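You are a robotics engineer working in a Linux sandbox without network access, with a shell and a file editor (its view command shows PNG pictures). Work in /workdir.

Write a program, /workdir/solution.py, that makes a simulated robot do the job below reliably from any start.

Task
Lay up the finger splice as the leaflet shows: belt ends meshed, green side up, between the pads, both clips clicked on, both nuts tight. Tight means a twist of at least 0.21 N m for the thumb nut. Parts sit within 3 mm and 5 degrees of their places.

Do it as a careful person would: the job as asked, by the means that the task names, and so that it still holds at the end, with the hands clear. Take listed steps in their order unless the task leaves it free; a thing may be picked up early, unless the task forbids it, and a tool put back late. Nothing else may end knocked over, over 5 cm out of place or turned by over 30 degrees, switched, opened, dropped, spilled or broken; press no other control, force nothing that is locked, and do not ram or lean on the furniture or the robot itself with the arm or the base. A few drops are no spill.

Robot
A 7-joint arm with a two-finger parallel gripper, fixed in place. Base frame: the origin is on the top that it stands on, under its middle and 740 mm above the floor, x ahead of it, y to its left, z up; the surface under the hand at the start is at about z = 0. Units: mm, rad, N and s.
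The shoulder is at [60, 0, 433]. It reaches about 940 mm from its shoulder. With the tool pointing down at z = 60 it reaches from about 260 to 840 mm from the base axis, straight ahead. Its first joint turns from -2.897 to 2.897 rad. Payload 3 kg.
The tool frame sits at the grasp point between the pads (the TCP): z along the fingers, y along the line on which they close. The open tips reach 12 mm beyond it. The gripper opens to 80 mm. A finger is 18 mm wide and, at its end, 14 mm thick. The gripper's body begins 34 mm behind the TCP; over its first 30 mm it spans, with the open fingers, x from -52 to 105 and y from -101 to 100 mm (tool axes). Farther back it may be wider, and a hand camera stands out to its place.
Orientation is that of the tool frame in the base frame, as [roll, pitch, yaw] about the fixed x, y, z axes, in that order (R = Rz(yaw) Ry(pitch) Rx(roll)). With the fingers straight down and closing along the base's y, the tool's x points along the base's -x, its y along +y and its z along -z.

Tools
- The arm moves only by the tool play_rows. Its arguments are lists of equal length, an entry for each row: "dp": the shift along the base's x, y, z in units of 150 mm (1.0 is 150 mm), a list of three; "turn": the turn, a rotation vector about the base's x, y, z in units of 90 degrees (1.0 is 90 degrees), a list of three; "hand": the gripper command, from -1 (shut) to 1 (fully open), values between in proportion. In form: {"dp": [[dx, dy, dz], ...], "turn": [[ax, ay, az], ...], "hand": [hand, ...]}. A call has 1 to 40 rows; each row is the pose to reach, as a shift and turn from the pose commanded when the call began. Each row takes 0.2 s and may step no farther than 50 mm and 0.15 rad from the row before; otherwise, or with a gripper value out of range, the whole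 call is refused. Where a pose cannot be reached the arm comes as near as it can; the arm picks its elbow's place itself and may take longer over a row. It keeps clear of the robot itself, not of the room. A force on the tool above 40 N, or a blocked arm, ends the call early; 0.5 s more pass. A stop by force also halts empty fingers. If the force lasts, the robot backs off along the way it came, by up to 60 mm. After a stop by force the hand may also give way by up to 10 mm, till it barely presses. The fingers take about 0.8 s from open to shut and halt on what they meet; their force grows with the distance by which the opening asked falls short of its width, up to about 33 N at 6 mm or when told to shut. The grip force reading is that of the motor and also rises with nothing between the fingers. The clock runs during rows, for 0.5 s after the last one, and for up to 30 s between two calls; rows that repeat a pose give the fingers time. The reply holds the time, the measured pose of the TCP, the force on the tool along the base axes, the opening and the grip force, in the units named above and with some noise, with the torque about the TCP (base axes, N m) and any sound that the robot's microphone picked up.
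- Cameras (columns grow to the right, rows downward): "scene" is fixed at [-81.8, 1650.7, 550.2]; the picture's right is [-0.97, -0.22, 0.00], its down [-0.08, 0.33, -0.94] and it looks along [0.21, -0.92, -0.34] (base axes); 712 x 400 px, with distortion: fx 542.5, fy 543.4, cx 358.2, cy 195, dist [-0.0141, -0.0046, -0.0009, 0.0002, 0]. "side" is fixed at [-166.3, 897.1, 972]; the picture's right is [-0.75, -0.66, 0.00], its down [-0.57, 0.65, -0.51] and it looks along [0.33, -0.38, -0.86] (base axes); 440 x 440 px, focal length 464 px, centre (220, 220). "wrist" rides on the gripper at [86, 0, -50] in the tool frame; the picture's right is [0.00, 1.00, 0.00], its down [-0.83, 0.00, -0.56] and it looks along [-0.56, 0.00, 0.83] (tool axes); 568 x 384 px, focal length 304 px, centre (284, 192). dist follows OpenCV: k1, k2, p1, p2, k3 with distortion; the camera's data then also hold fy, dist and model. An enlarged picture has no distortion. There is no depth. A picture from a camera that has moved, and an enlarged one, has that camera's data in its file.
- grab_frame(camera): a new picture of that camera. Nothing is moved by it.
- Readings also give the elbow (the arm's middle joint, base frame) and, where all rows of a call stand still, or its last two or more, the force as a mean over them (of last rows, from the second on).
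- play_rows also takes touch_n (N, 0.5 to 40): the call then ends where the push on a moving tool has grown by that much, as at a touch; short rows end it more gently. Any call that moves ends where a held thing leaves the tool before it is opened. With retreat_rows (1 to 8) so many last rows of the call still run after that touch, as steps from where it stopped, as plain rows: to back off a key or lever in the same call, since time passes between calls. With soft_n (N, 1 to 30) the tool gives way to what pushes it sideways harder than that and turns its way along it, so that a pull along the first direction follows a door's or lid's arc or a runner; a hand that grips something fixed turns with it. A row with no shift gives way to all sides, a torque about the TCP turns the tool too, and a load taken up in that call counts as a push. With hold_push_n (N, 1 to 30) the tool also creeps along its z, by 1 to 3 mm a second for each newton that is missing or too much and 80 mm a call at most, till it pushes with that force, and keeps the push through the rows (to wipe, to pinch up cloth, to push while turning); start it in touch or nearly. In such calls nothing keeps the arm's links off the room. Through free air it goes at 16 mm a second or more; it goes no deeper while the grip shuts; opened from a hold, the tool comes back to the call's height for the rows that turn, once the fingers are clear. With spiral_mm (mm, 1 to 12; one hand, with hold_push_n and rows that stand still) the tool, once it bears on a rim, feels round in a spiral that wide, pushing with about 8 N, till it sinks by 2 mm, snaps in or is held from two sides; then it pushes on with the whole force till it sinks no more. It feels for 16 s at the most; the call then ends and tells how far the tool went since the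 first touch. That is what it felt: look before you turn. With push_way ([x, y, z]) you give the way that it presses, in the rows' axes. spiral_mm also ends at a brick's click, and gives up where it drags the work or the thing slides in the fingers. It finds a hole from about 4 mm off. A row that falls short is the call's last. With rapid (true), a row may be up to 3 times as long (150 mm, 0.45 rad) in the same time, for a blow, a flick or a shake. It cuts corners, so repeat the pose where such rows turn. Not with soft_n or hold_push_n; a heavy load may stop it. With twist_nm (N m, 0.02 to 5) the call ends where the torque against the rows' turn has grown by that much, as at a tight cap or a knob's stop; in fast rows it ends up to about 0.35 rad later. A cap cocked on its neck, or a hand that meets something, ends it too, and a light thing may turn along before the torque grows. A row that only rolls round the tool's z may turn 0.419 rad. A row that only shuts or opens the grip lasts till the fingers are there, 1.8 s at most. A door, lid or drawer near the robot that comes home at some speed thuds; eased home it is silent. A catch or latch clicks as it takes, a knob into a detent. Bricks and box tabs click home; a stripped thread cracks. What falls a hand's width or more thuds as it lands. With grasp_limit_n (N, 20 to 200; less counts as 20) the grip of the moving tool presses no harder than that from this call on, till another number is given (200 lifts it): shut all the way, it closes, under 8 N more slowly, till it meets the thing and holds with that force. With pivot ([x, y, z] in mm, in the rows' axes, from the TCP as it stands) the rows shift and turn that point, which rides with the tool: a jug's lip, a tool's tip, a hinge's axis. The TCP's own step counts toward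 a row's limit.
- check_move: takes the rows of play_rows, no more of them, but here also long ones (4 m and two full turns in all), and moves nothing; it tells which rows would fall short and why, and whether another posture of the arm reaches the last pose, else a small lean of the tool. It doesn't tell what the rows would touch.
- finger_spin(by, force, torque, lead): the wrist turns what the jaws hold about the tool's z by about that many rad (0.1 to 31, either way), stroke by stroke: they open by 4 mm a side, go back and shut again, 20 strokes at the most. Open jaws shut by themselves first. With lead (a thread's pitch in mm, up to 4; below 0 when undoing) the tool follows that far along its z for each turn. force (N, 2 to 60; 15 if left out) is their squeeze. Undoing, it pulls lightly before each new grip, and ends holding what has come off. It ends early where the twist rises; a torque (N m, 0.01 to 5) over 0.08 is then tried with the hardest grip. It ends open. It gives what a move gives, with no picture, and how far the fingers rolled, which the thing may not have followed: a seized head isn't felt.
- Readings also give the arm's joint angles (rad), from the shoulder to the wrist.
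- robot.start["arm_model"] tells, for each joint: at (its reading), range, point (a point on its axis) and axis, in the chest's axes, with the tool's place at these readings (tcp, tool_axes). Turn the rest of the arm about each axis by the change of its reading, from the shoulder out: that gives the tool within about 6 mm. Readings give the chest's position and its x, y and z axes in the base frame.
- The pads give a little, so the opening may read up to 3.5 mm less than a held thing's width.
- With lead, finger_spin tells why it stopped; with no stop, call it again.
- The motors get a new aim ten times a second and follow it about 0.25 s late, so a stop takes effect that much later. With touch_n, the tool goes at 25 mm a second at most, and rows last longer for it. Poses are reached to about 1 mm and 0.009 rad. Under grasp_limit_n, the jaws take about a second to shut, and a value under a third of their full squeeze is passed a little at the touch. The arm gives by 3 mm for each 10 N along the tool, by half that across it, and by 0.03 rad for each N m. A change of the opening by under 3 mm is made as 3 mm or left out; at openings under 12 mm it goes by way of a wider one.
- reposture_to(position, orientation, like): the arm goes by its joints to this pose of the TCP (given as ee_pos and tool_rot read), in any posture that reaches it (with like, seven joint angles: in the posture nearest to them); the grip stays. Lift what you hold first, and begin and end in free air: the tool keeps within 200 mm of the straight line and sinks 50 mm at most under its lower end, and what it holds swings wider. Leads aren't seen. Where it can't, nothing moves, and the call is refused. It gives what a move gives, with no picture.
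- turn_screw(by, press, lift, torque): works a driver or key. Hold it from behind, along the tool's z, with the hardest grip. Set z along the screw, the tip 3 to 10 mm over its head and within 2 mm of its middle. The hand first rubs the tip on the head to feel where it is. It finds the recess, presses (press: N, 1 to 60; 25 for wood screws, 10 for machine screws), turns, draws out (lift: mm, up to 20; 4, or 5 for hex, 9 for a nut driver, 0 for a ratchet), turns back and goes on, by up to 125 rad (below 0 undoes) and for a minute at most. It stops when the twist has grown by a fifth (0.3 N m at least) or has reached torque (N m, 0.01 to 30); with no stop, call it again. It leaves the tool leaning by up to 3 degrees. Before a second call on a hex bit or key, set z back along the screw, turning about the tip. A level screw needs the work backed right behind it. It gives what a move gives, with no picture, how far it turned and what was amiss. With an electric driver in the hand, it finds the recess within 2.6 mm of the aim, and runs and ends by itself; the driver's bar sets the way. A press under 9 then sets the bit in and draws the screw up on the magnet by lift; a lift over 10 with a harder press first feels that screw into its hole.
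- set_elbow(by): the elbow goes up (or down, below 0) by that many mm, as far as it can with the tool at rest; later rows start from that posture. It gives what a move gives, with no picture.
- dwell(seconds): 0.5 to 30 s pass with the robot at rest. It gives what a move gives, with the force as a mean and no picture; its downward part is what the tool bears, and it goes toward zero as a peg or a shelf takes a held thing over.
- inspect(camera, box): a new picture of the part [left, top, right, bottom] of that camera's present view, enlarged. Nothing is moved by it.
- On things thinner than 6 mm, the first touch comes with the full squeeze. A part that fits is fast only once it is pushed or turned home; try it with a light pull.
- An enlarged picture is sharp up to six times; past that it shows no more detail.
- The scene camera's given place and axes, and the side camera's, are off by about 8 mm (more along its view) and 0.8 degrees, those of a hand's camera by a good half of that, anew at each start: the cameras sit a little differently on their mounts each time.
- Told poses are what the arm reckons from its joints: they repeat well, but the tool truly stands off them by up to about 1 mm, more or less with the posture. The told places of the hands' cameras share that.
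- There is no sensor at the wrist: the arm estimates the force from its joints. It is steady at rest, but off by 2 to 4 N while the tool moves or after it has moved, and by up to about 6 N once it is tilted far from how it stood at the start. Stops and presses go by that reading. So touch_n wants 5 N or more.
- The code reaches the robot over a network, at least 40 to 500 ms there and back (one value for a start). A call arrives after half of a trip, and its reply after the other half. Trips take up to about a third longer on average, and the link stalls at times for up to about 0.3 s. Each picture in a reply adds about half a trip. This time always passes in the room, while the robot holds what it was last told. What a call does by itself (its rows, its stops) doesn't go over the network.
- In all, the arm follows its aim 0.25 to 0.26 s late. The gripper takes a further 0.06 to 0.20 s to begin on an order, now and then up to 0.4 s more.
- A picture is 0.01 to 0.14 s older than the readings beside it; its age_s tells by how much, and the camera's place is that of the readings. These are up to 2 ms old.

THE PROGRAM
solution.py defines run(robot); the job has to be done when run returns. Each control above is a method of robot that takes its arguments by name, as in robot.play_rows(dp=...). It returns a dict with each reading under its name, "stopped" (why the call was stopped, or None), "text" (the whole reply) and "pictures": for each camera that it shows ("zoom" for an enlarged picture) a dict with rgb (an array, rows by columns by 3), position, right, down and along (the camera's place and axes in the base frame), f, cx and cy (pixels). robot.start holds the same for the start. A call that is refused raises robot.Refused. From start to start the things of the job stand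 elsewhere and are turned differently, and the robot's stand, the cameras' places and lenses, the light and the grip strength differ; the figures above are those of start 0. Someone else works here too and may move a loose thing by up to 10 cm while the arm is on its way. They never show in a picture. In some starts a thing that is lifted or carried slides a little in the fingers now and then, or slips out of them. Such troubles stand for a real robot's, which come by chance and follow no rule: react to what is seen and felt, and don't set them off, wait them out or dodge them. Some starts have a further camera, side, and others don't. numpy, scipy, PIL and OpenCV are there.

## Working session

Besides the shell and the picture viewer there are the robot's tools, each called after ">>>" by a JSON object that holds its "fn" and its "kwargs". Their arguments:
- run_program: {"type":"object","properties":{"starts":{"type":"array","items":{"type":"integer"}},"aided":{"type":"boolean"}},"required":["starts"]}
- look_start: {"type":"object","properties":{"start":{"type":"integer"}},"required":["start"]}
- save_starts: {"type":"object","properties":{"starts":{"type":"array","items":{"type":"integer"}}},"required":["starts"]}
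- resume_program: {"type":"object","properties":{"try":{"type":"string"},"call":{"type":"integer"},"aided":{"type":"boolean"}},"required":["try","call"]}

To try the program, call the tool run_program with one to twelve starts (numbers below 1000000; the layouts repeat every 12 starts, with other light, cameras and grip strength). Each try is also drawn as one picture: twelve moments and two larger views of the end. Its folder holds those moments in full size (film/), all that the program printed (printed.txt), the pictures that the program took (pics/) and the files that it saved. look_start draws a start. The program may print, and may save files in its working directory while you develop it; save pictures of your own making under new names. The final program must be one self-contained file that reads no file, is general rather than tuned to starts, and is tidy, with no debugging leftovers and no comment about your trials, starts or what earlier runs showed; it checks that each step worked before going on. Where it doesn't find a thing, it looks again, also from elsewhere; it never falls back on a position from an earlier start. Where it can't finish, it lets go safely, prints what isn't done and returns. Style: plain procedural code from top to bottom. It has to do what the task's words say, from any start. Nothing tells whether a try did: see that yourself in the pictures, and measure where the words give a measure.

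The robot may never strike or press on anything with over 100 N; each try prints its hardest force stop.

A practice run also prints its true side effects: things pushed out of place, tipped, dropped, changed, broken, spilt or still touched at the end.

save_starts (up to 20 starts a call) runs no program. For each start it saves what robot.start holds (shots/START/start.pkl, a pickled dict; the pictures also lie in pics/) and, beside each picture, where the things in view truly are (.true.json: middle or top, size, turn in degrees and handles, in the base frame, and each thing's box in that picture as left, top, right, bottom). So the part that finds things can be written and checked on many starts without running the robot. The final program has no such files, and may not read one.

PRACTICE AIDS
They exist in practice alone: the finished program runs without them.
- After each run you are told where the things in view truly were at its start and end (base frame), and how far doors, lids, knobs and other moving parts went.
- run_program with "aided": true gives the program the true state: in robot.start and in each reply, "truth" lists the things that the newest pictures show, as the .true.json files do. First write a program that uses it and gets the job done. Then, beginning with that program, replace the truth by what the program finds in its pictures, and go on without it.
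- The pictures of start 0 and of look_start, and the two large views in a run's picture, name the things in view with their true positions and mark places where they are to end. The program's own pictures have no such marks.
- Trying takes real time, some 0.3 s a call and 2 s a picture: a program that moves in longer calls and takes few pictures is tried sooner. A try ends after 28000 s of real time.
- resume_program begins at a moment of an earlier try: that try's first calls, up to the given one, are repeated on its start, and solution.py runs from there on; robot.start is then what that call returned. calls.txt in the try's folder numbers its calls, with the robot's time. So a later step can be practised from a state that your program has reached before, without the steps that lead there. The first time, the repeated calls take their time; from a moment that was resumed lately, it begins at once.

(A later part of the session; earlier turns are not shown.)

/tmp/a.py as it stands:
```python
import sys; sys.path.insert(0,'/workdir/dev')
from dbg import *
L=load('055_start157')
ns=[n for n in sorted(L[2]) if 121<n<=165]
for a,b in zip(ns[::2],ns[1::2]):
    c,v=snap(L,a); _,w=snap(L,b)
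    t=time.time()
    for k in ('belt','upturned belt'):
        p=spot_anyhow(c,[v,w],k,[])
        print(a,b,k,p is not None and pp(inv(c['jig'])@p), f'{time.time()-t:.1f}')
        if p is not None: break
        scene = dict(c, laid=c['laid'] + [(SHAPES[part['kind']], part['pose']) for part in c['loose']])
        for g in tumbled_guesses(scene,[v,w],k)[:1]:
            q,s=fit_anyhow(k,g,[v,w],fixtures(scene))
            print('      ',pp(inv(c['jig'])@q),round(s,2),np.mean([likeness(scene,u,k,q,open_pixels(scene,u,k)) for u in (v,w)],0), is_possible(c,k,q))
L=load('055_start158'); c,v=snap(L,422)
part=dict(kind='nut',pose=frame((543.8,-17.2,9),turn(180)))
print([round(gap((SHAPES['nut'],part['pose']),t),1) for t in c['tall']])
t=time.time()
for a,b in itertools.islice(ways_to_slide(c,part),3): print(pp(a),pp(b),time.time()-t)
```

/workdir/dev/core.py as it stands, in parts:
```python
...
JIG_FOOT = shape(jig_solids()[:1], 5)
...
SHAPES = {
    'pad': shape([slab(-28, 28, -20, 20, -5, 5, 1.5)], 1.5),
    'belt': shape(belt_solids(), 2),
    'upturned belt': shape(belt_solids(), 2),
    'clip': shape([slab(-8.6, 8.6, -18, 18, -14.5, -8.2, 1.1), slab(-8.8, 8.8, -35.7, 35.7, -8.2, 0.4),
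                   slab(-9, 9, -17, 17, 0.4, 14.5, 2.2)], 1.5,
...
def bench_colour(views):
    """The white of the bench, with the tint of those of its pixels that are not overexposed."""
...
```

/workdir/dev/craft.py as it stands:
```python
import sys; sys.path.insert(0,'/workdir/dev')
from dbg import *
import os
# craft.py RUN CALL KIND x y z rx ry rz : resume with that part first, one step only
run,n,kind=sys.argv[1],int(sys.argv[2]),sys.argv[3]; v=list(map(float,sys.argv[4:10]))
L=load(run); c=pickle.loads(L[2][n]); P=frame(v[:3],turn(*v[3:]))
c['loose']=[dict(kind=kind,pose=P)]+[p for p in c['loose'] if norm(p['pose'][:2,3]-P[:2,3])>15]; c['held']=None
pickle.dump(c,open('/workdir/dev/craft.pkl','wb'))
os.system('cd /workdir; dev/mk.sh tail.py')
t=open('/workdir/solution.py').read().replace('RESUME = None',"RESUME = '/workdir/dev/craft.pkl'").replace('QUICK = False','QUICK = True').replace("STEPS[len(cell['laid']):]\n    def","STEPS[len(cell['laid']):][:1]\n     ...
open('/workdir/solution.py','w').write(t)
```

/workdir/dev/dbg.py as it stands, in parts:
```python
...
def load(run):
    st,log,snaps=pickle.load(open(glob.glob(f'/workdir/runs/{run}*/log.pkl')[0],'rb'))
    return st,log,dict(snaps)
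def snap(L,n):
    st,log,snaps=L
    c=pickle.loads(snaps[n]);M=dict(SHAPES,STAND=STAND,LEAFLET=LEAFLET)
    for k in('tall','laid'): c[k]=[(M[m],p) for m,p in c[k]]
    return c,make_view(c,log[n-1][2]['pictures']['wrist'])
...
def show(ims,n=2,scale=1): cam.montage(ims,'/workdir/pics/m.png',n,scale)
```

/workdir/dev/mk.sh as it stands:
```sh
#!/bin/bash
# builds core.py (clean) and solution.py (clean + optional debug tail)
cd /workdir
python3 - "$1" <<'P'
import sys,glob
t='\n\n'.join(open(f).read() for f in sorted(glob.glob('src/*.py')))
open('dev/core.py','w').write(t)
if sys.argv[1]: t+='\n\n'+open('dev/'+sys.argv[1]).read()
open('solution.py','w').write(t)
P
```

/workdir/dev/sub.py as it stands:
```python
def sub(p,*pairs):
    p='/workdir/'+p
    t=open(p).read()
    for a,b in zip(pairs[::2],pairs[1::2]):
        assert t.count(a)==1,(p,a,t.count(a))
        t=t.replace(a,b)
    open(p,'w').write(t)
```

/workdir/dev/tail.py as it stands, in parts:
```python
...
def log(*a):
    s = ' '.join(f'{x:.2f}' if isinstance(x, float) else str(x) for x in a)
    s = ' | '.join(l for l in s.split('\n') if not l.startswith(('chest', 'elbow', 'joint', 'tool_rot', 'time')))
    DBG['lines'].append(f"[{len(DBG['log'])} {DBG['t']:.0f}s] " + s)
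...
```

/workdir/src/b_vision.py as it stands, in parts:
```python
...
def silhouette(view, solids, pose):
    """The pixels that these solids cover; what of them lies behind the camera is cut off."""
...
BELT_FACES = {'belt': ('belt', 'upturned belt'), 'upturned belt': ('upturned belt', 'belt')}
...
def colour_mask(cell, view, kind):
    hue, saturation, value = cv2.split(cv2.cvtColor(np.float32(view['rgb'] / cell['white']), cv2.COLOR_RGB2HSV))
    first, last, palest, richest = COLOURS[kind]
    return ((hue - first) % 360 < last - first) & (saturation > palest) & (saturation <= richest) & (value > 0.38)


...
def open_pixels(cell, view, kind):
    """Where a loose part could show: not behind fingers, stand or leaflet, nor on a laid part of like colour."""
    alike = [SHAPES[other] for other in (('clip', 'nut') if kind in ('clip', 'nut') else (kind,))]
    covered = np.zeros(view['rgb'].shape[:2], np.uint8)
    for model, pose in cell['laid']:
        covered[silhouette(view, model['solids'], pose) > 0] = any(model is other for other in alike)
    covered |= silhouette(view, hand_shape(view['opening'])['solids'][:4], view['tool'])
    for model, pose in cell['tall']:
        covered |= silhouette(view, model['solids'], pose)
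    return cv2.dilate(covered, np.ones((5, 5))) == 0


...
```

```bash
cd /workdir; cat > /tmp/e.py <<'E'
import sys; sys.path.insert(0,'dev')
from sub import sub
sub('src/b_vision.py',
"""    alike = [SHAPES[other] for other in (('clip', 'nut') if kind in ('clip', 'nut') else (kind,))]
""","""    alike = [SHAPES[other] for other in (('clip', 'nut') if kind in ('clip', 'nut') else BELT_FACES.get(kind, [kind]))]
""")
E
python3 /tmp/e.py; dev/mk.sh tail.py; python3 /tmp/a.py 2>&1 | grep -v -i "gimbal\|return None" | grep -v "False 0\.[0-3]" | head -20; cat > /tmp/b.py <<'E'
import sys; sys.path.insert(0,'/workdir/dev')
from dbg import *
L=load('055_start157'); ims=[]
for n in (129,131,137,139):
    c,v=snap(L,n)
    free=open_pixels(c,v,'belt'); g=colour_mask(c,v,'belt'); t=colour_mask(c,v,'upturned belt')
    h=cv2.cvtColor(np.float32(v['rgb']/c['white']),cv2.COLOR_RGB2HSV)
    gg=(h[...,0]>125)&(h[...,0]<160)&(h[...,1]>.3)&free
    print(n,np.percentile(h[gg][:,2],[10,50,90]),gg.sum())
    ims.append(np.uint8(np.dstack([t*255,g*255+(gg&~g)*110,~free*200]))[40:340,84:484])
show(ims,4,0.75)
E
python3 /tmp/b.py
```

```text
[30.0, np.float64(0.4)]
[541.3 -12.8  28.9][180. -25. -60.] [528.8   8.8  28.9][180. -25. -60.] 0.7147133350372314
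[543.8 -17.2  30. ][180.   0. 120.] [518.8  26.1  30. ][180.   0. 120.] 1.837656021118164
[543.8 -17.2  30. ][180.   0. 120.] [500.5   7.8  30. ][180.   0. 120.] 2.146980047225952
129 [0.15 0.28 0.54] 4148
131 [0.37 0.56 0.59] 1007
137 [0.21 0.23 0.24] 10072
139 [0.17 0.29 0.54] 4831
```

View /workdir/pics/m.png

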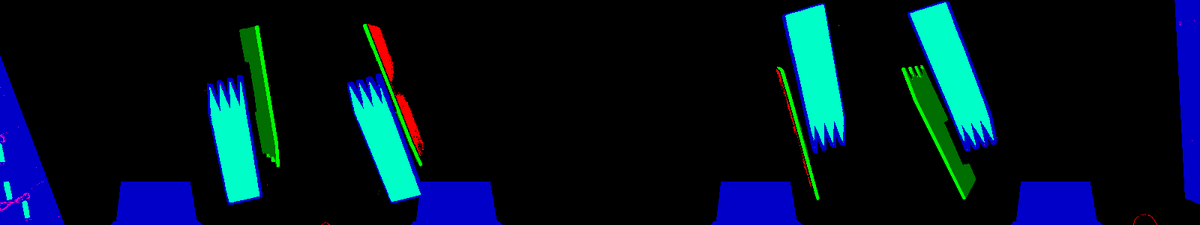

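```bash
cd /workdir; cp dev/src_056/b_vision.py src/b_vision.py; cat > /tmp/e.py <<'E'
import sys; sys.path.insert(0,'dev')
from sub import sub
sub('src/b_vision.py',
"""    return ((hue - first) % 360 < last - first) & (saturation > palest) & (saturation <= richest) & (value > 0.38)
""","""    # The floor is dark green too, so a belt in shade is only told where the jig is behind it.
    darkest = 0.38 - 0.26 * silhouette(view, JIG_FOOT['solids'], cell['jig']) if kind == 'belt' else 0.38
    return ((hue - first) % 360 < last - first) & (saturation > palest) & (saturation <= richest) & (value > darkest)
""")
E
python3 /tmp/e.py; dev/mk.sh tail.py; python3 /tmp/a.py 2>&1 | grep -v -i "gimbal\|return None" | grep -v "False 0\.[0-3]" | head -20
```

```text
129 131 belt False 0.4
129 131 upturned belt False 0.5
133 135 belt [16.5 37.4 34.8][89.5  0.3  1.8] 6.4
137 139 belt False 0.5
137 139 upturned belt False 0.5
150 152 belt False 6.4
       [16.1 43.2 15.4][-109.3   -0.7 -176.5] 0.4 [0.24 0.84] False
150 152 upturned belt False 11.5
154 156 belt False 0.5
154 156 upturned belt False 0.6
[30.0, np.float64(0.4)]
[541.3 -12.8  28.9][180. -25. -60.] [528.8   8.8  28.9][180. -25. -60.] 0.7061545848846436
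[543.8 -17.2  30. ][180.   0. 120.] [518.8  26.1  30. ][180.   0. 120.] 1.8153150081634521
[543.8 -17.2  30. ][180.   0. 120.] [500.5   7.8  30. ][180.   0. 120.] 2.121490716934204
```

```bash
cd /workdir; python3 dev/craft.py 055_start157 129 belt 480 250 60 0 0 47
```

```text
(no output)
```

>>> {"fn": "resume_program", "kwargs": {"try": "055_start157", "call": 129}}

```text
start 157: the program ran to its end; ended at 410 s after 47 calls; force stops 0; side effects: none; picture: runs/056_start157/film.png
truly, at the start (base frame, mm): fingered belt end middle [616.0, 545.0, 17.0], turned -102.0 degrees; silicone pad middle [287.0, 198.0, 5.0], turned -92.0 degrees; fingered belt end middle [688.0, 529.0, 17.0], turned -102.0 degrees; silicone pad middle [319.0, 9.0, 5.0], turned -107.0 degrees; pressure plate middle [568.0, 98.0, 6.0], turned 14.0 degrees; hold-down clip middle [726.0, 391.0, 9.0], turned 33.0 degrees; thumb nut middle [459.0, -42.0, 9.0], turned -121.0 degrees; hold-down clip middle [726.0, 276.0, 9.0], turned -24.0 degrees; thumb nut middle [415.0, -88.0, 9.0], turned -151.0 degrees; leaflet middle [739.0, -7.0, 133.0], turned -136.0 degrees
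truly, at the end (base frame, mm): fingered belt end middle [528.0, 273.0, 29.0], turned -135.0 degrees; silicone pad middle [481.0, 226.0, 21.0], turned 45.0 degrees; fingered belt end middle [435.0, 180.0, 29.0], turned 45.0 degrees; silicone pad middle [319.0, 9.0, 5.0], turned -107.0 degrees; pressure plate middle [568.0, 98.0, 6.0], turned 14.0 degrees; hold-down clip middle [726.0, 391.0, 9.0], turned 33.0 degrees; thumb nut middle [459.0, -42.0, 9.0], turned -121.0 degrees; hold-down clip middle [726.0, 276.0, 9.0], turned -24.0 degrees; thumb nut middle [415.0, -88.0, 9.0], turned -151.0 degrees; leaflet middle [739.0, -7.0, 133.0], turned -136.0 degrees
The splice is laid up.
```

```bash
cd /workdir; grep -v "check_move\|tidy_arm" runs/056_start157/trace.txt | cut -c1-200 | head -40; python3 dev/craft.py 055_start158 422 nut 543.8 -17.2 9 180 0 0
```

```text
[0 0s] STEP 2 belt
[1 0s] choose_grasp belt polar [497.42  31.05  66.     0.     0.    15.95] w 40 open 62 cost 0.8 final True 
[3 307s] look_again False [480. 250.  60.][ 0.  0. 47.] 
[11 325s] find_near belt near [480. 250.  60.] -> [465.4 264.5  34.1][88.7  0.1 46.9] in jig [16.5 37.1 34.2][88.7  0.1  1.8] off [102.87  28.25] (8.1s)
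[12 325s] choose_grasp belt polar [513.2   33.96  50.58  -1.27  -0.23  12.9 ] w 5 open 27 cost 12.0 final False 
[14 338s] look_again True [465.8 264.3  35.8][89.7 -0.2 46.7] 
[17 346s] grip True opening 4.3 held [30.3  0.3 16.6][-90.   -0.  179.9] 
[24 363s] set_down [363.2 371.4   2.9][-0.   0.  89.9] 
[27 369s] choose_grasp belt polar [474.81  50.31  13.2   -0.    -0.    39.57] w 40 open 62 cost 0.0 final True 
[29 374s] look_again True [347.1 371.    2.5][ 0.  -0.  90.1] 
[30 374s] choose_grasp belt polar [464.42  51.81  13.22   0.01  -0.    38.3 ] w 40 open 62 cost 0.0 final True 
[32 377s] look_again True [347.1 371.1   2.6][ 0.   0.  90.1] 
[35 385s] grip True opening 38.6 held [-5.8 -0.2 10.8][179.8   0.3 180. ] 
[37 388s] check_hold True [-6.3  0.1 10.7][179.8   0.2 180. ] sup 0.90 
[41 396s] check_hold True [-6.2  0.1 10.6][179.9   0.1 180. ] sup 0.99 
[42 400s]   ! play_rows stopped in row 14: TOUCH [2.0, 0.0, 3.8]
[42 400s] lower belt 0.1 [ 0.27  0.6   0.08 -0.05  0.07  0.14] 
[46 407s] is_seated True 
[46 407s] fit_part =========== belt done (12.5s)
```

>>> {"fn": "resume_program", "kwargs": {"try": "055_start158", "call": 422}}

```text
start 158: the program ran to its end; ended at 1372 s after 122 calls; force stops 1, the hardest at 51 N; side effects: none; picture: runs/057_start158/film.png
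truly, at the start (base frame, mm): fingered belt end middle [559.0, 470.0, 17.0], turned -121.0 degrees; silicone pad middle [239.0, 20.0, 5.0], turned -132.0 degrees; fingered belt end middle [622.0, 432.0, 17.0], turned -121.0 degrees; silicone pad middle [277.0, -66.0, 5.0], turned -153.0 degrees; pressure plate middle [258.0, -286.0, 6.0], turned -25.0 degrees; hold-down clip middle [709.0, 267.0, 9.0], turned -134.0 degrees; thumb nut middle [320.0, -137.0, 9.0], turned 162.0 degrees; hold-down clip middle [834.0, 274.0, 14.0], turned -135.0 degrees; thumb nut middle [229.0, -123.0, 9.0], turned -108.0 degrees; leaflet middle [641.0, -87.0, 133.0], turned -146.0 degrees; roll of belting middle [311.0, -495.0, 20.0], turned 45.0 degrees
truly, at the end (base frame, mm): fingered belt end middle [435.0, 109.0, 28.0], turned 45.0 degrees; silicone pad middle [481.0, 156.0, 21.0], turned -135.0 degrees; fingered belt end middle [528.0, 202.0, 28.0], turned -135.0 degrees; silicone pad middle [481.0, 156.0, 36.0], turned -134.0 degrees; pressure plate middle [481.0, 155.0, 47.0], turned 46.0 degrees; hold-down clip middle [395.0, 69.0, 46.0], turned 45.0 degrees; thumb nut middle [447.0, 189.0, 69.0], turned -53.0 degrees; hold-down clip middle [567.0, 242.0, 46.0], turned -135.0 degrees; thumb nut middle [515.0, 122.0, 69.0], turned -71.0 degrees; leaflet middle [641.0, -87.0, 133.0], turned -146.0 degrees; belt rest middle [595.0, 459.0, 7.0], turned -121.0 degrees
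The splice is laid up.
```

```bash
cd /workdir; grep -v "check_move\|tidy_arm" runs/057_start158/trace.txt | cut -c1-200 | head -40
```

```text
[0 0s] STEP 8 nut
[0 0s] choose_grasp nut None (59.3s)
[4 1010s] find_near nut near [543.8 -17.2   9. ] -> [543.6 -17.2   8.2][180.    2.2  73.4] in jig [ -77.3 -166.9    8.1][180.    2.2  28.4] off [228.29  72.4 ] 
[4 1010s] choose_grasp nut None (62.8s)
[8 1047s]   ! play_rows stopped in row 6: TOUCH [1.6, 0.1, 3.4]
[11 1053s] slide_free [531.1   4.4   8.2][180.    2.2  73.4] tool [528.2   9.   89.3][-180.   -24.9  -59.9] 
[17 1064s] find_near nut near [531.14   4.42   8.19] -> [543.2 -16.6   8.9][180.    0.   30.5] in jig [ -77.1 -166.2    8.8][180.   -0.  -14.4] off [227.62  71.16] 
[17 1064s] choose_grasp nut None (61.0s)
[21 1100s]   ! play_rows stopped in row 6: TOUCH [0.0, -0.5, 3.2]
[24 1106s] slide_free [530.7   5.    8.9][180.    0.   30.5] tool [528.3   9.1  90. ][179.9 -25.2 -60. ] 
[28 1111s] find_near nut near [530.72   5.02   8.89] -> [543.4 -16.4   8.4][180.    0.   65.1] in jig [ -76.8 -166.2    8.3][180.    0.   20.1] off [227.52  71.68] 
[28 1111s] choose_grasp nut None (64.0s)
[32 1148s]   ! play_rows stopped in row 5: TOUCH [0.5, 0.2, 2.6]
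[35 1153s] slide_free [530.9   5.2   8.4][180.    0.   65.1] tool [528.    9.6  88.9][180.  -25.1 -59.9] 
[39 1159s] find_near nut near [530.93   5.23   8.37] -> [541.1 -13.4   8.3][180.    0.   46.6] in jig [ -76.4 -162.4    8.2][180.   -0.    1.6] off [223.84  71.78] 
[40 1159s] choose_grasp nut polar [480.06  -1.38  17.76 -25.17 -16.32 122.95] w 29.5 open 60 cost 6.5 final False (32.1s)
[42 1193s] look_again True [541.3 -13.4   8.2][-174.7   -0.8   46.5] 
[45 1200s] grip True opening 29.1 held [-3.2 -0.2  9.7][  28.9    7.5 -103.2] 
[53 1221s] set_down [363.5 300.2   8.8][180.    0.   16.4] (4.5s)
[54 1221s] choose_grasp nut polar [428.85  44.55  18.29  14.17  26.45 151.82] w 29.5 open 52 cost 2.5 final False 
[56 1227s] look_again False [363.5 300.2   8.8][180.    0.   16.4] 
[63 1247s] find_near nut near [363.45 300.22   8.8 ] -> [363.3 299.6   9. ][180.    2.6  33.6] in jig [ 19.1 184.7   8.7][180.    2.6 -11.4] off [138.05  71.64] 
[64 1247s] choose_grasp nut polar [428.4   44.44  18.44  20.19  25.15 138.84] w 29.5 open 52 cost 2.5 final False 
[67 1258s] look_again True [363.4 299.6   8.8][-180.     0.    33.6] 
[70 1265s] grip True opening 29.1 held [2.9 0.7 9.5][-18.   28.  -34.6] 
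[77 1285s] set_down [364.3 300.8  16.4][ 63.8 -90.    0. ] (3.8s)
[78 1285s] choose_grasp nut polar [425.07  44.54  20.94  -0.    -0.    19.27] w 29.5 open 52 cost 0.0 final False 
[80 1289s] look_again True [364.3 299.7  16.4][-180.  -90. -116.] 
[83 1295s] grip True opening 29.1 held [-2.9  0.2  4.5][-87.6  89.9 -87.6] 
[88 1308s]   ! play_rows stopped in row 7: TOUCH [0.3, -2.3, 1.6]
[90 1313s] set_down [364.4 300.5  16.5][-175.9  -90.     0. ] 
[91 1313s] choose_grasp nut polar [431.74  44.18  20.41  19.33  22.95 139.9 ] w 29.5 open 52 cost 2.5 final False 
[93 1316s] look_again True [366.1 300.9  16.4][-180.   -90.     4.1] 
[96 1323s] grip True opening 29.1 held [-3.1  0.4  6.5][-179.7   60.1 -179.6] 
[103 1342s] set_down [363.8 300.7  16.5][ 0.   0.  64.1] 
[104 1342s] choose_grasp nut polar [427.44  44.7   23.95   0.     0.    19.36] w 29.5 open 52 cost 0.0 final True 
[106 1346s] look_again True [363.6 299.2   9. ][ 0.   0.  64.1] 
[107 1346s] choose_grasp nut polar [426.24  44.58  16.5   -0.     0.01  19.48] w 29.5 open 52 cost 0.0 final True 
[109 1348s] look_again True [363.7 299.3   9. ][ 0.   0.  64.1] 
[112 1355s] grip True opening 29.3 held [-0.4  0.2  7.6][-179.9    0.1  179.9] 
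```

```bash
cd /workdir; cp -r src dev/src_058; ls shots | tr '\n' ' '
```

```text
0 1 10 11 2 3 4 5 6 7 8 9 
```

>>> {"fn": "save_starts", "kwargs": {"starts": [1200,1201,1202,1203,1204,1205,1206,1207,1208,1209,1210,1211,1212,1213,1214,1215,1216,1217,1218,1219]}}

```text
shots/1200: start.pkl, pics/000_scene.true.json, pics/000_wrist.true.json, pics/000_side.true.json
shots/1201: start.pkl, pics/000_scene.true.json, pics/000_wrist.true.json, pics/000_side.true.json
shots/1202: start.pkl, pics/000_scene.true.json, pics/000_wrist.true.json, pics/000_side.true.json
shots/1203: start.pkl, pics/000_scene.true.json, pics/000_wrist.true.json, pics/000_side.true.json
shots/1204: start.pkl, pics/000_scene.true.json, pics/000_wrist.true.json, pics/000_side.true.json
shots/1205: start.pkl, pics/000_scene.true.json, pics/000_wrist.true.json, pics/000_side.true.json
shots/1206: start.pkl, pics/000_scene.true.json, pics/000_wrist.true.json, pics/000_side.true.json
shots/1207: start.pkl, pics/000_scene.true.json, pics/000_wrist.true.json, pics/000_side.true.json
shots/1208: start.pkl, pics/000_scene.true.json, pics/000_wrist.true.json, pics/000_side.true.json
shots/1209: start.pkl, pics/000_scene.true.json, pics/000_wrist.true.json, pics/000_side.true.json
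shots/1210: start.pkl, pics/000_scene.true.json, pics/000_wrist.true.json, pics/000_side.true.json
shots/1211: start.pkl, pics/000_scene.true.json, pics/000_wrist.true.json, pics/000_side.true.json
shots/1212: start.pkl, pics/000_scene.true.json, pics/000_wrist.true.json, pics/000_side.true.json
shots/1213: start.pkl, pics/000_scene.true.json, pics/000_wrist.true.json, pics/000_side.true.json
shots/1214: start.pkl, pics/000_scene.true.json, pics/000_wrist.true.json, pics/000_side.true.json
shots/1215: start.pkl, pics/000_scene.true.json, pics/000_wrist.true.json, pics/000_side.true.json
shots/1216: start.pkl, pics/000_scene.true.json, pics/000_wrist.true.json, pics/000_side.true.json
shots/1217: start.pkl, pics/000_scene.true.json, pics/000_wrist.true.json, pics/000_side.true.json
shots/1218: start.pkl, pics/000_scene.true.json, pics/000_wrist.true.json, pics/000_side.true.json
shots/1219: start.pkl, pics/000_scene.true.json, pics/000_wrist.true.json, pics/000_side.true.json
```

>>> {"fn": "save_starts", "kwargs": {"starts": [1220,1221,1222,1223,1224,1225,1226,1227,1228,1229,1230,1231,1232,1233,1234,1235,1236,1237,1238,1239]}}

```text
shots/1220: start.pkl, pics/000_scene.true.json, pics/000_wrist.true.json, pics/000_side.true.json
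shots/1221: start.pkl, pics/000_scene.true.json, pics/000_wrist.true.json, pics/000_side.true.json
shots/1222: start.pkl, pics/000_scene.true.json, pics/000_wrist.true.json, pics/000_side.true.json
shots/1223: start.pkl, pics/000_scene.true.json, pics/000_wrist.true.json, pics/000_side.true.json
shots/1224: start.pkl, pics/000_scene.true.json, pics/000_wrist.true.json, pics/000_side.true.json
shots/1225: start.pkl, pics/000_scene.true.json, pics/000_wrist.true.json, pics/000_side.true.json
shots/1226: start.pkl, pics/000_scene.true.json, pics/000_wrist.true.json, pics/000_side.true.json
shots/1227: start.pkl, pics/000_scene.true.json, pics/000_wrist.true.json, pics/000_side.true.json
shots/1228: start.pkl, pics/000_scene.true.json, pics/000_wrist.true.json, pics/000_side.true.json
shots/1229: start.pkl, pics/000_scene.true.json, pics/000_wrist.true.json, pics/000_side.true.json
shots/1230: start.pkl, pics/000_scene.true.json, pics/000_wrist.true.json, pics/000_side.true.json
shots/1231: start.pkl, pics/000_scene.true.json, pics/000_wrist.true.json, pics/000_side.true.json
shots/1232: start.pkl, pics/000_scene.true.json, pics/000_wrist.true.json, pics/000_side.true.json
shots/1233: start.pkl, pics/000_scene.true.json, pics/000_wrist.true.json, pics/000_side.true.json
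shots/1234: start.pkl, pics/000_scene.true.json, pics/000_wrist.true.json, pics/000_side.true.json
shots/1235: start.pkl, pics/000_scene.true.json, pics/000_wrist.true.json, pics/000_side.true.json
shots/1236: start.pkl, pics/000_scene.true.json, pics/000_wrist.true.json, pics/000_side.true.json
shots/1237: start.pkl, pics/000_scene.true.json, pics/000_wrist.true.json, pics/000_side.true.json
shots/1238: start.pkl, pics/000_scene.true.json, pics/000_wrist.true.json, pics/000_side.true.json
shots/1239: start.pkl, pics/000_scene.true.json, pics/000_wrist.true.json, pics/000_side.true.json
```

>>> {"fn": "save_starts", "kwargs": {"starts": [1240,1241,1242,1243,1244,1245,1246,1247,1248,1249,1250,1251,1252,1253,1254,1255,1256,1257,1258,1259]}}

```text
shots/1240: start.pkl, pics/000_scene.true.json, pics/000_wrist.true.json, pics/000_side.true.json
shots/1241: start.pkl, pics/000_scene.true.json, pics/000_wrist.true.json, pics/000_side.true.json
shots/1242: start.pkl, pics/000_scene.true.json, pics/000_wrist.true.json, pics/000_side.true.json
shots/1243: start.pkl, pics/000_scene.true.json, pics/000_wrist.true.json, pics/000_side.true.json
shots/1244: start.pkl, pics/000_scene.true.json, pics/000_wrist.true.json, pics/000_side.true.json
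shots/1245: start.pkl, pics/000_scene.true.json, pics/000_wrist.true.json, pics/000_side.true.json
shots/1246: start.pkl, pics/000_scene.true.json, pics/000_wrist.true.json, pics/000_side.true.json
shots/1247: start.pkl, pics/000_scene.true.json, pics/000_wrist.true.json, pics/000_side.true.json
shots/1248: start.pkl, pics/000_scene.true.json, pics/000_wrist.true.json, pics/000_side.true.json
shots/1249: start.pkl, pics/000_scene.true.json, pics/000_wrist.true.json, pics/000_side.true.json
shots/1250: start.pkl, pics/000_scene.true.json, pics/000_wrist.true.json, pics/000_side.true.json
shots/1251: start.pkl, pics/000_scene.true.json, pics/000_wrist.true.json, pics/000_side.true.json
shots/1252: start.pkl, pics/000_scene.true.json, pics/000_wrist.true.json, pics/000_side.true.json
shots/1253: start.pkl, pics/000_scene.true.json, pics/000_wrist.true.json, pics/000_side.true.json
shots/1254: start.pkl, pics/000_scene.true.json, pics/000_wrist.true.json, pics/000_side.true.json
shots/1255: start.pkl, pics/000_scene.true.json, pics/000_wrist.true.json, pics/000_side.true.json
shots/1256: start.pkl, pics/000_scene.true.json, pics/000_wrist.true.json, pics/000_side.true.json
shots/1257: start.pkl, pics/000_scene.true.json, pics/000_wrist.true.json, pics/000_side.true.json
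shots/1258: start.pkl, pics/000_scene.true.json, pics/000_wrist.true.json, pics/000_side.true.json
shots/1259: start.pkl, pics/000_scene.true.json, pics/000_wrist.true.json, pics/000_side.true.json
```

>>> {"fn": "save_starts", "kwargs": {"starts": [1260,1261,1262,1263,1264,1265,1266,1267,1268,1269,1270,1271,1272,1273,1274,1275,1276,1277,1278,1279]}}

```text
shots/1260: start.pkl, pics/000_scene.true.json, pics/000_wrist.true.json, pics/000_side.true.json
shots/1261: start.pkl, pics/000_scene.true.json, pics/000_wrist.true.json, pics/000_side.true.json
shots/1262: start.pkl, pics/000_scene.true.json, pics/000_wrist.true.json, pics/000_side.true.json
shots/1263: start.pkl, pics/000_scene.true.json, pics/000_wrist.true.json, pics/000_side.true.json
shots/1264: start.pkl, pics/000_scene.true.json, pics/000_wrist.true.json, pics/000_side.true.json
shots/1265: start.pkl, pics/000_scene.true.json, pics/000_wrist.true.json, pics/000_side.true.json
shots/1266: start.pkl, pics/000_scene.true.json, pics/000_wrist.true.json, pics/000_side.true.json
shots/1267: start.pkl, pics/000_scene.true.json, pics/000_wrist.true.json, pics/000_side.true.json
shots/1268: start.pkl, pics/000_scene.true.json, pics/000_wrist.true.json, pics/000_side.true.json
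shots/1269: start.pkl, pics/000_scene.true.json, pics/000_wrist.true.json, pics/000_side.true.json
shots/1270: start.pkl, pics/000_scene.true.json, pics/000_wrist.true.json, pics/000_side.true.json
shots/1271: start.pkl, pics/000_scene.true.json, pics/000_wrist.true.json, pics/000_side.true.json
shots/1272: start.pkl, pics/000_scene.true.json, pics/000_wrist.true.json, pics/000_side.true.json
shots/1273: start.pkl, pics/000_scene.true.json, pics/000_wrist.true.json, pics/000_side.true.json
shots/1274: start.pkl, pics/000_scene.true.json, pics/000_wrist.true.json, pics/000_side.true.json
shots/1275: start.pkl, pics/000_scene.true.json, pics/000_wrist.true.json, pics/000_side.true.json
shots/1276: start.pkl, pics/000_scene.true.json, pics/000_wrist.true.json, pics/000_side.true.json
shots/1277: start.pkl, pics/000_scene.true.json, pics/000_wrist.true.json, pics/000_side.true.json
shots/1278: start.pkl, pics/000_scene.true.json, pics/000_wrist.true.json, pics/000_side.true.json
shots/1279: start.pkl, pics/000_scene.true.json, pics/000_wrist.true.json, pics/000_side.true.json
```

>>> {"fn": "save_starts", "kwargs": {"starts": [1280,1281,1282,1283,1284,1285,1286,1287,1288,1289,1290,1291,1292,1293,1294,1295,1296,1297,1298,1299]}}

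```text
shots/1280: start.pkl, pics/000_scene.true.json, pics/000_wrist.true.json, pics/000_side.true.json
shots/1281: start.pkl, pics/000_scene.true.json, pics/000_wrist.true.json, pics/000_side.true.json
shots/1282: start.pkl, pics/000_scene.true.json, pics/000_wrist.true.json, pics/000_side.true.json
shots/1283: start.pkl, pics/000_scene.true.json, pics/000_wrist.true.json, pics/000_side.true.json
shots/1284: start.pkl, pics/000_scene.true.json, pics/000_wrist.true.json, pics/000_side.true.json
shots/1285: start.pkl, pics/000_scene.true.json, pics/000_wrist.true.json, pics/000_side.true.json
shots/1286: start.pkl, pics/000_scene.true.json, pics/000_wrist.true.json, pics/000_side.true.json
shots/1287: start.pkl, pics/000_scene.true.json, pics/000_wrist.true.json, pics/000_side.true.json
shots/1288: start.pkl, pics/000_scene.true.json, pics/000_wrist.true.json, pics/000_side.true.json
shots/1289: start.pkl, pics/000_scene.true.json, pics/000_wrist.true.json, pics/000_side.true.json
shots/1290: start.pkl, pics/000_scene.true.json, pics/000_wrist.true.json, pics/000_side.true.json
shots/1291: start.pkl, pics/000_scene.true.json, pics/000_wrist.true.json, pics/000_side.true.json
shots/1292: start.pkl, pics/000_scene.true.json, pics/000_wrist.true.json, pics/000_side.true.json
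shots/1293: start.pkl, pics/000_scene.true.json, pics/000_wrist.true.json, pics/000_side.true.json
shots/1294: start.pkl, pics/000_scene.true.json, pics/000_wrist.true.json, pics/000_side.true.json
shots/1295: start.pkl, pics/000_scene.true.json, pics/000_wrist.true.json, pics/000_side.true.json
shots/1296: start.pkl, pics/000_scene.true.json, pics/000_wrist.true.json, pics/000_side.true.json
shots/1297: start.pkl, pics/000_scene.true.json, pics/000_wrist.true.json, pics/000_side.true.json
shots/1298: start.pkl, pics/000_scene.true.json, pics/000_wrist.true.json, pics/000_side.true.json
shots/1299: start.pkl, pics/000_scene.true.json, pics/000_wrist.true.json, pics/000_side.true.json
```

>>> {"fn": "save_starts", "kwargs": {"starts": [1300,1301,1302,1303,1304,1305,1306,1307,1308,1309,1310,1311,1312,1313,1314,1315,1316,1317,1318,1319]}}

```text
shots/1300: start.pkl, pics/000_scene.true.json, pics/000_wrist.true.json, pics/000_side.true.json
shots/1301: start.pkl, pics/000_scene.true.json, pics/000_wrist.true.json, pics/000_side.true.json
shots/1302: start.pkl, pics/000_scene.true.json, pics/000_wrist.true.json, pics/000_side.true.json
shots/1303: start.pkl, pics/000_scene.true.json, pics/000_wrist.true.json, pics/000_side.true.json
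shots/1304: start.pkl, pics/000_scene.true.json, pics/000_wrist.true.json, pics/000_side.true.json
shots/1305: start.pkl, pics/000_scene.true.json, pics/000_wrist.true.json, pics/000_side.true.json
shots/1306: start.pkl, pics/000_scene.true.json, pics/000_wrist.true.json, pics/000_side.true.json
shots/1307: start.pkl, pics/000_scene.true.json, pics/000_wrist.true.json, pics/000_side.true.json
shots/1308: start.pkl, pics/000_scene.true.json, pics/000_wrist.true.json, pics/000_side.true.json
shots/1309: start.pkl, pics/000_scene.true.json, pics/000_wrist.true.json, pics/000_side.true.json
shots/1310: start.pkl, pics/000_scene.true.json, pics/000_wrist.true.json, pics/000_side.true.json
shots/1311: start.pkl, pics/000_scene.true.json, pics/000_wrist.true.json, pics/000_side.true.json
shots/1312: start.pkl, pics/000_scene.true.json, pics/000_wrist.true.json, pics/000_side.true.json
shots/1313: start.pkl, pics/000_scene.true.json, pics/000_wrist.true.json, pics/000_side.true.json
shots/1314: start.pkl, pics/000_scene.true.json, pics/000_wrist.true.json, pics/000_side.true.json
shots/1315: start.pkl, pics/000_scene.true.json, pics/000_wrist.true.json, pics/000_side.true.json
shots/1316: start.pkl, pics/000_scene.true.json, pics/000_wrist.true.json, pics/000_side.true.json
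shots/1317: start.pkl, pics/000_scene.true.json, pics/000_wrist.true.json, pics/000_side.true.json
shots/1318: start.pkl, pics/000_scene.true.json, pics/000_wrist.true.json, pics/000_side.true.json
shots/1319: start.pkl, pics/000_scene.true.json, pics/000_wrist.true.json, pics/000_side.true.json
```

>>> {"fn": "save_starts", "kwargs": {"starts": [1320,1321,1322,1323,1324,1325,1326,1327,1328,1329,1330,1331,1332,1333,1334,1335,1336,1337,1338,1339]}}

```text
shots/1320: start.pkl, pics/000_scene.true.json, pics/000_wrist.true.json, pics/000_side.true.json
shots/1321: start.pkl, pics/000_scene.true.json, pics/000_wrist.true.json, pics/000_side.true.json
shots/1322: start.pkl, pics/000_scene.true.json, pics/000_wrist.true.json, pics/000_side.true.json
shots/1323: start.pkl, pics/000_scene.true.json, pics/000_wrist.true.json, pics/000_side.true.json
shots/1324: start.pkl, pics/000_scene.true.json, pics/000_wrist.true.json, pics/000_side.true.json
shots/1325: start.pkl, pics/000_scene.true.json, pics/000_wrist.true.json, pics/000_side.true.json
shots/1326: start.pkl, pics/000_scene.true.json, pics/000_wrist.true.json, pics/000_side.true.json
shots/1327: start.pkl, pics/000_scene.true.json, pics/000_wrist.true.json, pics/000_side.true.json
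shots/1328: start.pkl, pics/000_scene.true.json, pics/000_wrist.true.json, pics/000_side.true.json
shots/1329: start.pkl, pics/000_scene.true.json, pics/000_wrist.true.json, pics/000_side.true.json
shots/1330: start.pkl, pics/000_scene.true.json, pics/000_wrist.true.json, pics/000_side.true.json
shots/1331: start.pkl, pics/000_scene.true.json, pics/000_wrist.true.json, pics/000_side.true.json
shots/1332: start.pkl, pics/000_scene.true.json, pics/000_wrist.true.json, pics/000_side.true.json
shots/1333: start.pkl, pics/000_scene.true.json, pics/000_wrist.true.json, pics/000_side.true.json
shots/1334: start.pkl, pics/000_scene.true.json, pics/000_wrist.true.json, pics/000_side.true.json
shots/1335: start.pkl, pics/000_scene.true.json, pics/000_wrist.true.json, pics/000_side.true.json
shots/1336: start.pkl, pics/000_scene.true.json, pics/000_wrist.true.json, pics/000_side.true.json
shots/1337: start.pkl, pics/000_scene.true.json, pics/000_wrist.true.json, pics/000_side.true.json
shots/1338: start.pkl, pics/000_scene.true.json, pics/000_wrist.true.json, pics/000_side.true.json
shots/1339: start.pkl, pics/000_scene.true.json, pics/000_wrist.true.json, pics/000_side.true.json
```

>>> {"fn": "save_starts", "kwargs": {"starts": [1340,1341,1342,1343,1344,1345,1346,1347,1348,1349,1350,1351,1352,1353,1354,1355,1356,1357,1358,1359]}}

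```text
shots/1340: start.pkl, pics/000_scene.true.json, pics/000_wrist.true.json, pics/000_side.true.json
shots/1341: start.pkl, pics/000_scene.true.json, pics/000_wrist.true.json, pics/000_side.true.json
shots/1342: start.pkl, pics/000_scene.true.json, pics/000_wrist.true.json, pics/000_side.true.json
shots/1343: start.pkl, pics/000_scene.true.json, pics/000_wrist.true.json, pics/000_side.true.json
shots/1344: start.pkl, pics/000_scene.true.json, pics/000_wrist.true.json, pics/000_side.true.json
shots/1345: start.pkl, pics/000_scene.true.json, pics/000_wrist.true.json, pics/000_side.true.json
shots/1346: start.pkl, pics/000_scene.true.json, pics/000_wrist.true.json, pics/000_side.true.json
shots/1347: start.pkl, pics/000_scene.true.json, pics/000_wrist.true.json, pics/000_side.true.json
shots/1348: start.pkl, pics/000_scene.true.json, pics/000_wrist.true.json, pics/000_side.true.json
shots/1349: start.pkl, pics/000_scene.true.json, pics/000_wrist.true.json, pics/000_side.true.json
shots/1350: start.pkl, pics/000_scene.true.json, pics/000_wrist.true.json, pics/000_side.true.json
shots/1351: start.pkl, pics/000_scene.true.json, pics/000_wrist.true.json, pics/000_side.true.json
shots/1352: start.pkl, pics/000_scene.true.json, pics/000_wrist.true.json, pics/000_side.true.json
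shots/1353: start.pkl, pics/000_scene.true.json, pics/000_wrist.true.json, pics/000_side.true.json
shots/1354: start.pkl, pics/000_scene.true.json, pics/000_wrist.true.json, pics/000_side.true.json
shots/1355: start.pkl, pics/000_scene.true.json, pics/000_wrist.true.json, pics/000_side.true.json
shots/1356: start.pkl, pics/000_scene.true.json, pics/000_wrist.true.json, pics/000_side.true.json
shots/1357: start.pkl, pics/000_scene.true.json, pics/000_wrist.true.json, pics/000_side.true.json
shots/1358: start.pkl, pics/000_scene.true.json, pics/000_wrist.true.json, pics/000_side.true.json
shots/1359: start.pkl, pics/000_scene.true.json, pics/000_wrist.true.json, pics/000_side.true.json
```

```bash
cd /workdir; cat > dev/screen.py <<'E'
import sys; sys.path.insert(0,'/workdir/dev')
from dbg import *
def stats(rgb):
    rgb=rgb.astype(np.float32); w=bench_colour([dict(rgb=rgb)])
    g=rgb.mean(2); hp=g-cv2.medianBlur(g,5); flat=(cv2.GaussianBlur(np.abs(cv2.Laplacian(cv2.GaussianBlur(g,(0,0),2),cv2.CV_32F)),(0,0),3)<0.15)&(rgb.max(2)<245)
    e=lambda s:np.percentile(np.hypot(*np.gradient(cv2.GaussianBlur(g,(0,0),s))),99.7)
    return np.array([w.max(),(rgb.max(2)>245).mean(),np.log(w[0]/w[2]),np.log(w[1]/np.sqrt(w[0]*w[2])),hp[flat].std()/w.max()*255,e(.5)/e(2)])
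N=['level','clipped','warm','green','grain','sharp']
S={int(d.split('/')[1]):stats(pickle.load(open(d,'rb'))['pictures']['wrist']['rgb']) for d in glob.glob('shots/1???/start.pkl')}
T={}
for d in sorted(glob.glob('runs/0[345]*_start*/log.pkl')):
    s=int(d.split('start')[1].split('/')[0])
    if s not in T and d[5:8] in ('037','040','045','049','050','055'): T[s]=stats(pickle.load(open(d,'rb'))[0]['pictures']['wrist']['rgb'])
for i,n in enumerate(N):
    o=sorted(S,key=lambda s:S[s][i]); t=[x[i] for x in T.values()]
    print(n,f'tried {min(t):.2f}..{max(t):.2f}',' low',[(s,round(float(S[s][i]),2)) for s in o[:4]],' high',[(s,round(float(S[s][i]),2)) for s in o[-4:]])
print(sorted(((round(float(S[s][1]*abs(S[s][2])),3),s) for s in S))[-4:])
E
python3 dev/screen.py
```

```text
level tried 143.00..255.00  low [(1266, 158.0), (1327, 161.0), (1206, 171.0), (1342, 173.0)]  high [(1351, 255.0), (1284, 255.0), (1322, 255.0), (1271, 255.0)]
clipped tried 0.00..0.25  low [(1246, 0.0), (1327, 0.0), (1326, 0.0), (1336, 0.0)]  high [(1284, 0.25), (1351, 0.32), (1322, 0.43), (1271, 0.44)]
warm tried -0.13..0.17  low [(1209, -0.1), (1307, -0.08), (1224, -0.07), (1262, -0.07)]  high [(1216, 0.17), (1286, 0.18), (1353, 0.18), (1271, 0.19)]
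green tried -0.03..0.04  low [(1236, -0.02), (1244, -0.02), (1352, -0.02), (1210, -0.02)]  high [(1207, 0.03), (1318, 0.03), (1357, 0.04), (1344, 0.04)]
grain tried 0.68..3.56  low [(1353, 0.61), (1336, 0.66), (1284, 0.67), (1303, 0.69)]  high [(1338, 2.53), (1312, 2.69), (1228, 2.71), (1318, 2.83)]
sharp tried 1.74..3.47  low [(1336, 1.75), (1225, 1.76), (1291, 1.77), (1240, 1.85)]  high [(1312, 3.41), (1340, 3.42), (1274, 3.47), (1214, 3.47)]
[(0.009, 1353), (0.011, 1284), (0.015, 1307), (0.085, 1271)]
```

```bash
cd /workdir; rm -rf shots/1[23]??/pics; dev/mk.sh tail.py; grep -n "^QUICK\|^DROPS\|^RESUME" solution.py; awk 'length>120' src/*.py
```

```text
1692:QUICK = False
1698:DROPS = False
1720:RESUME = None
```

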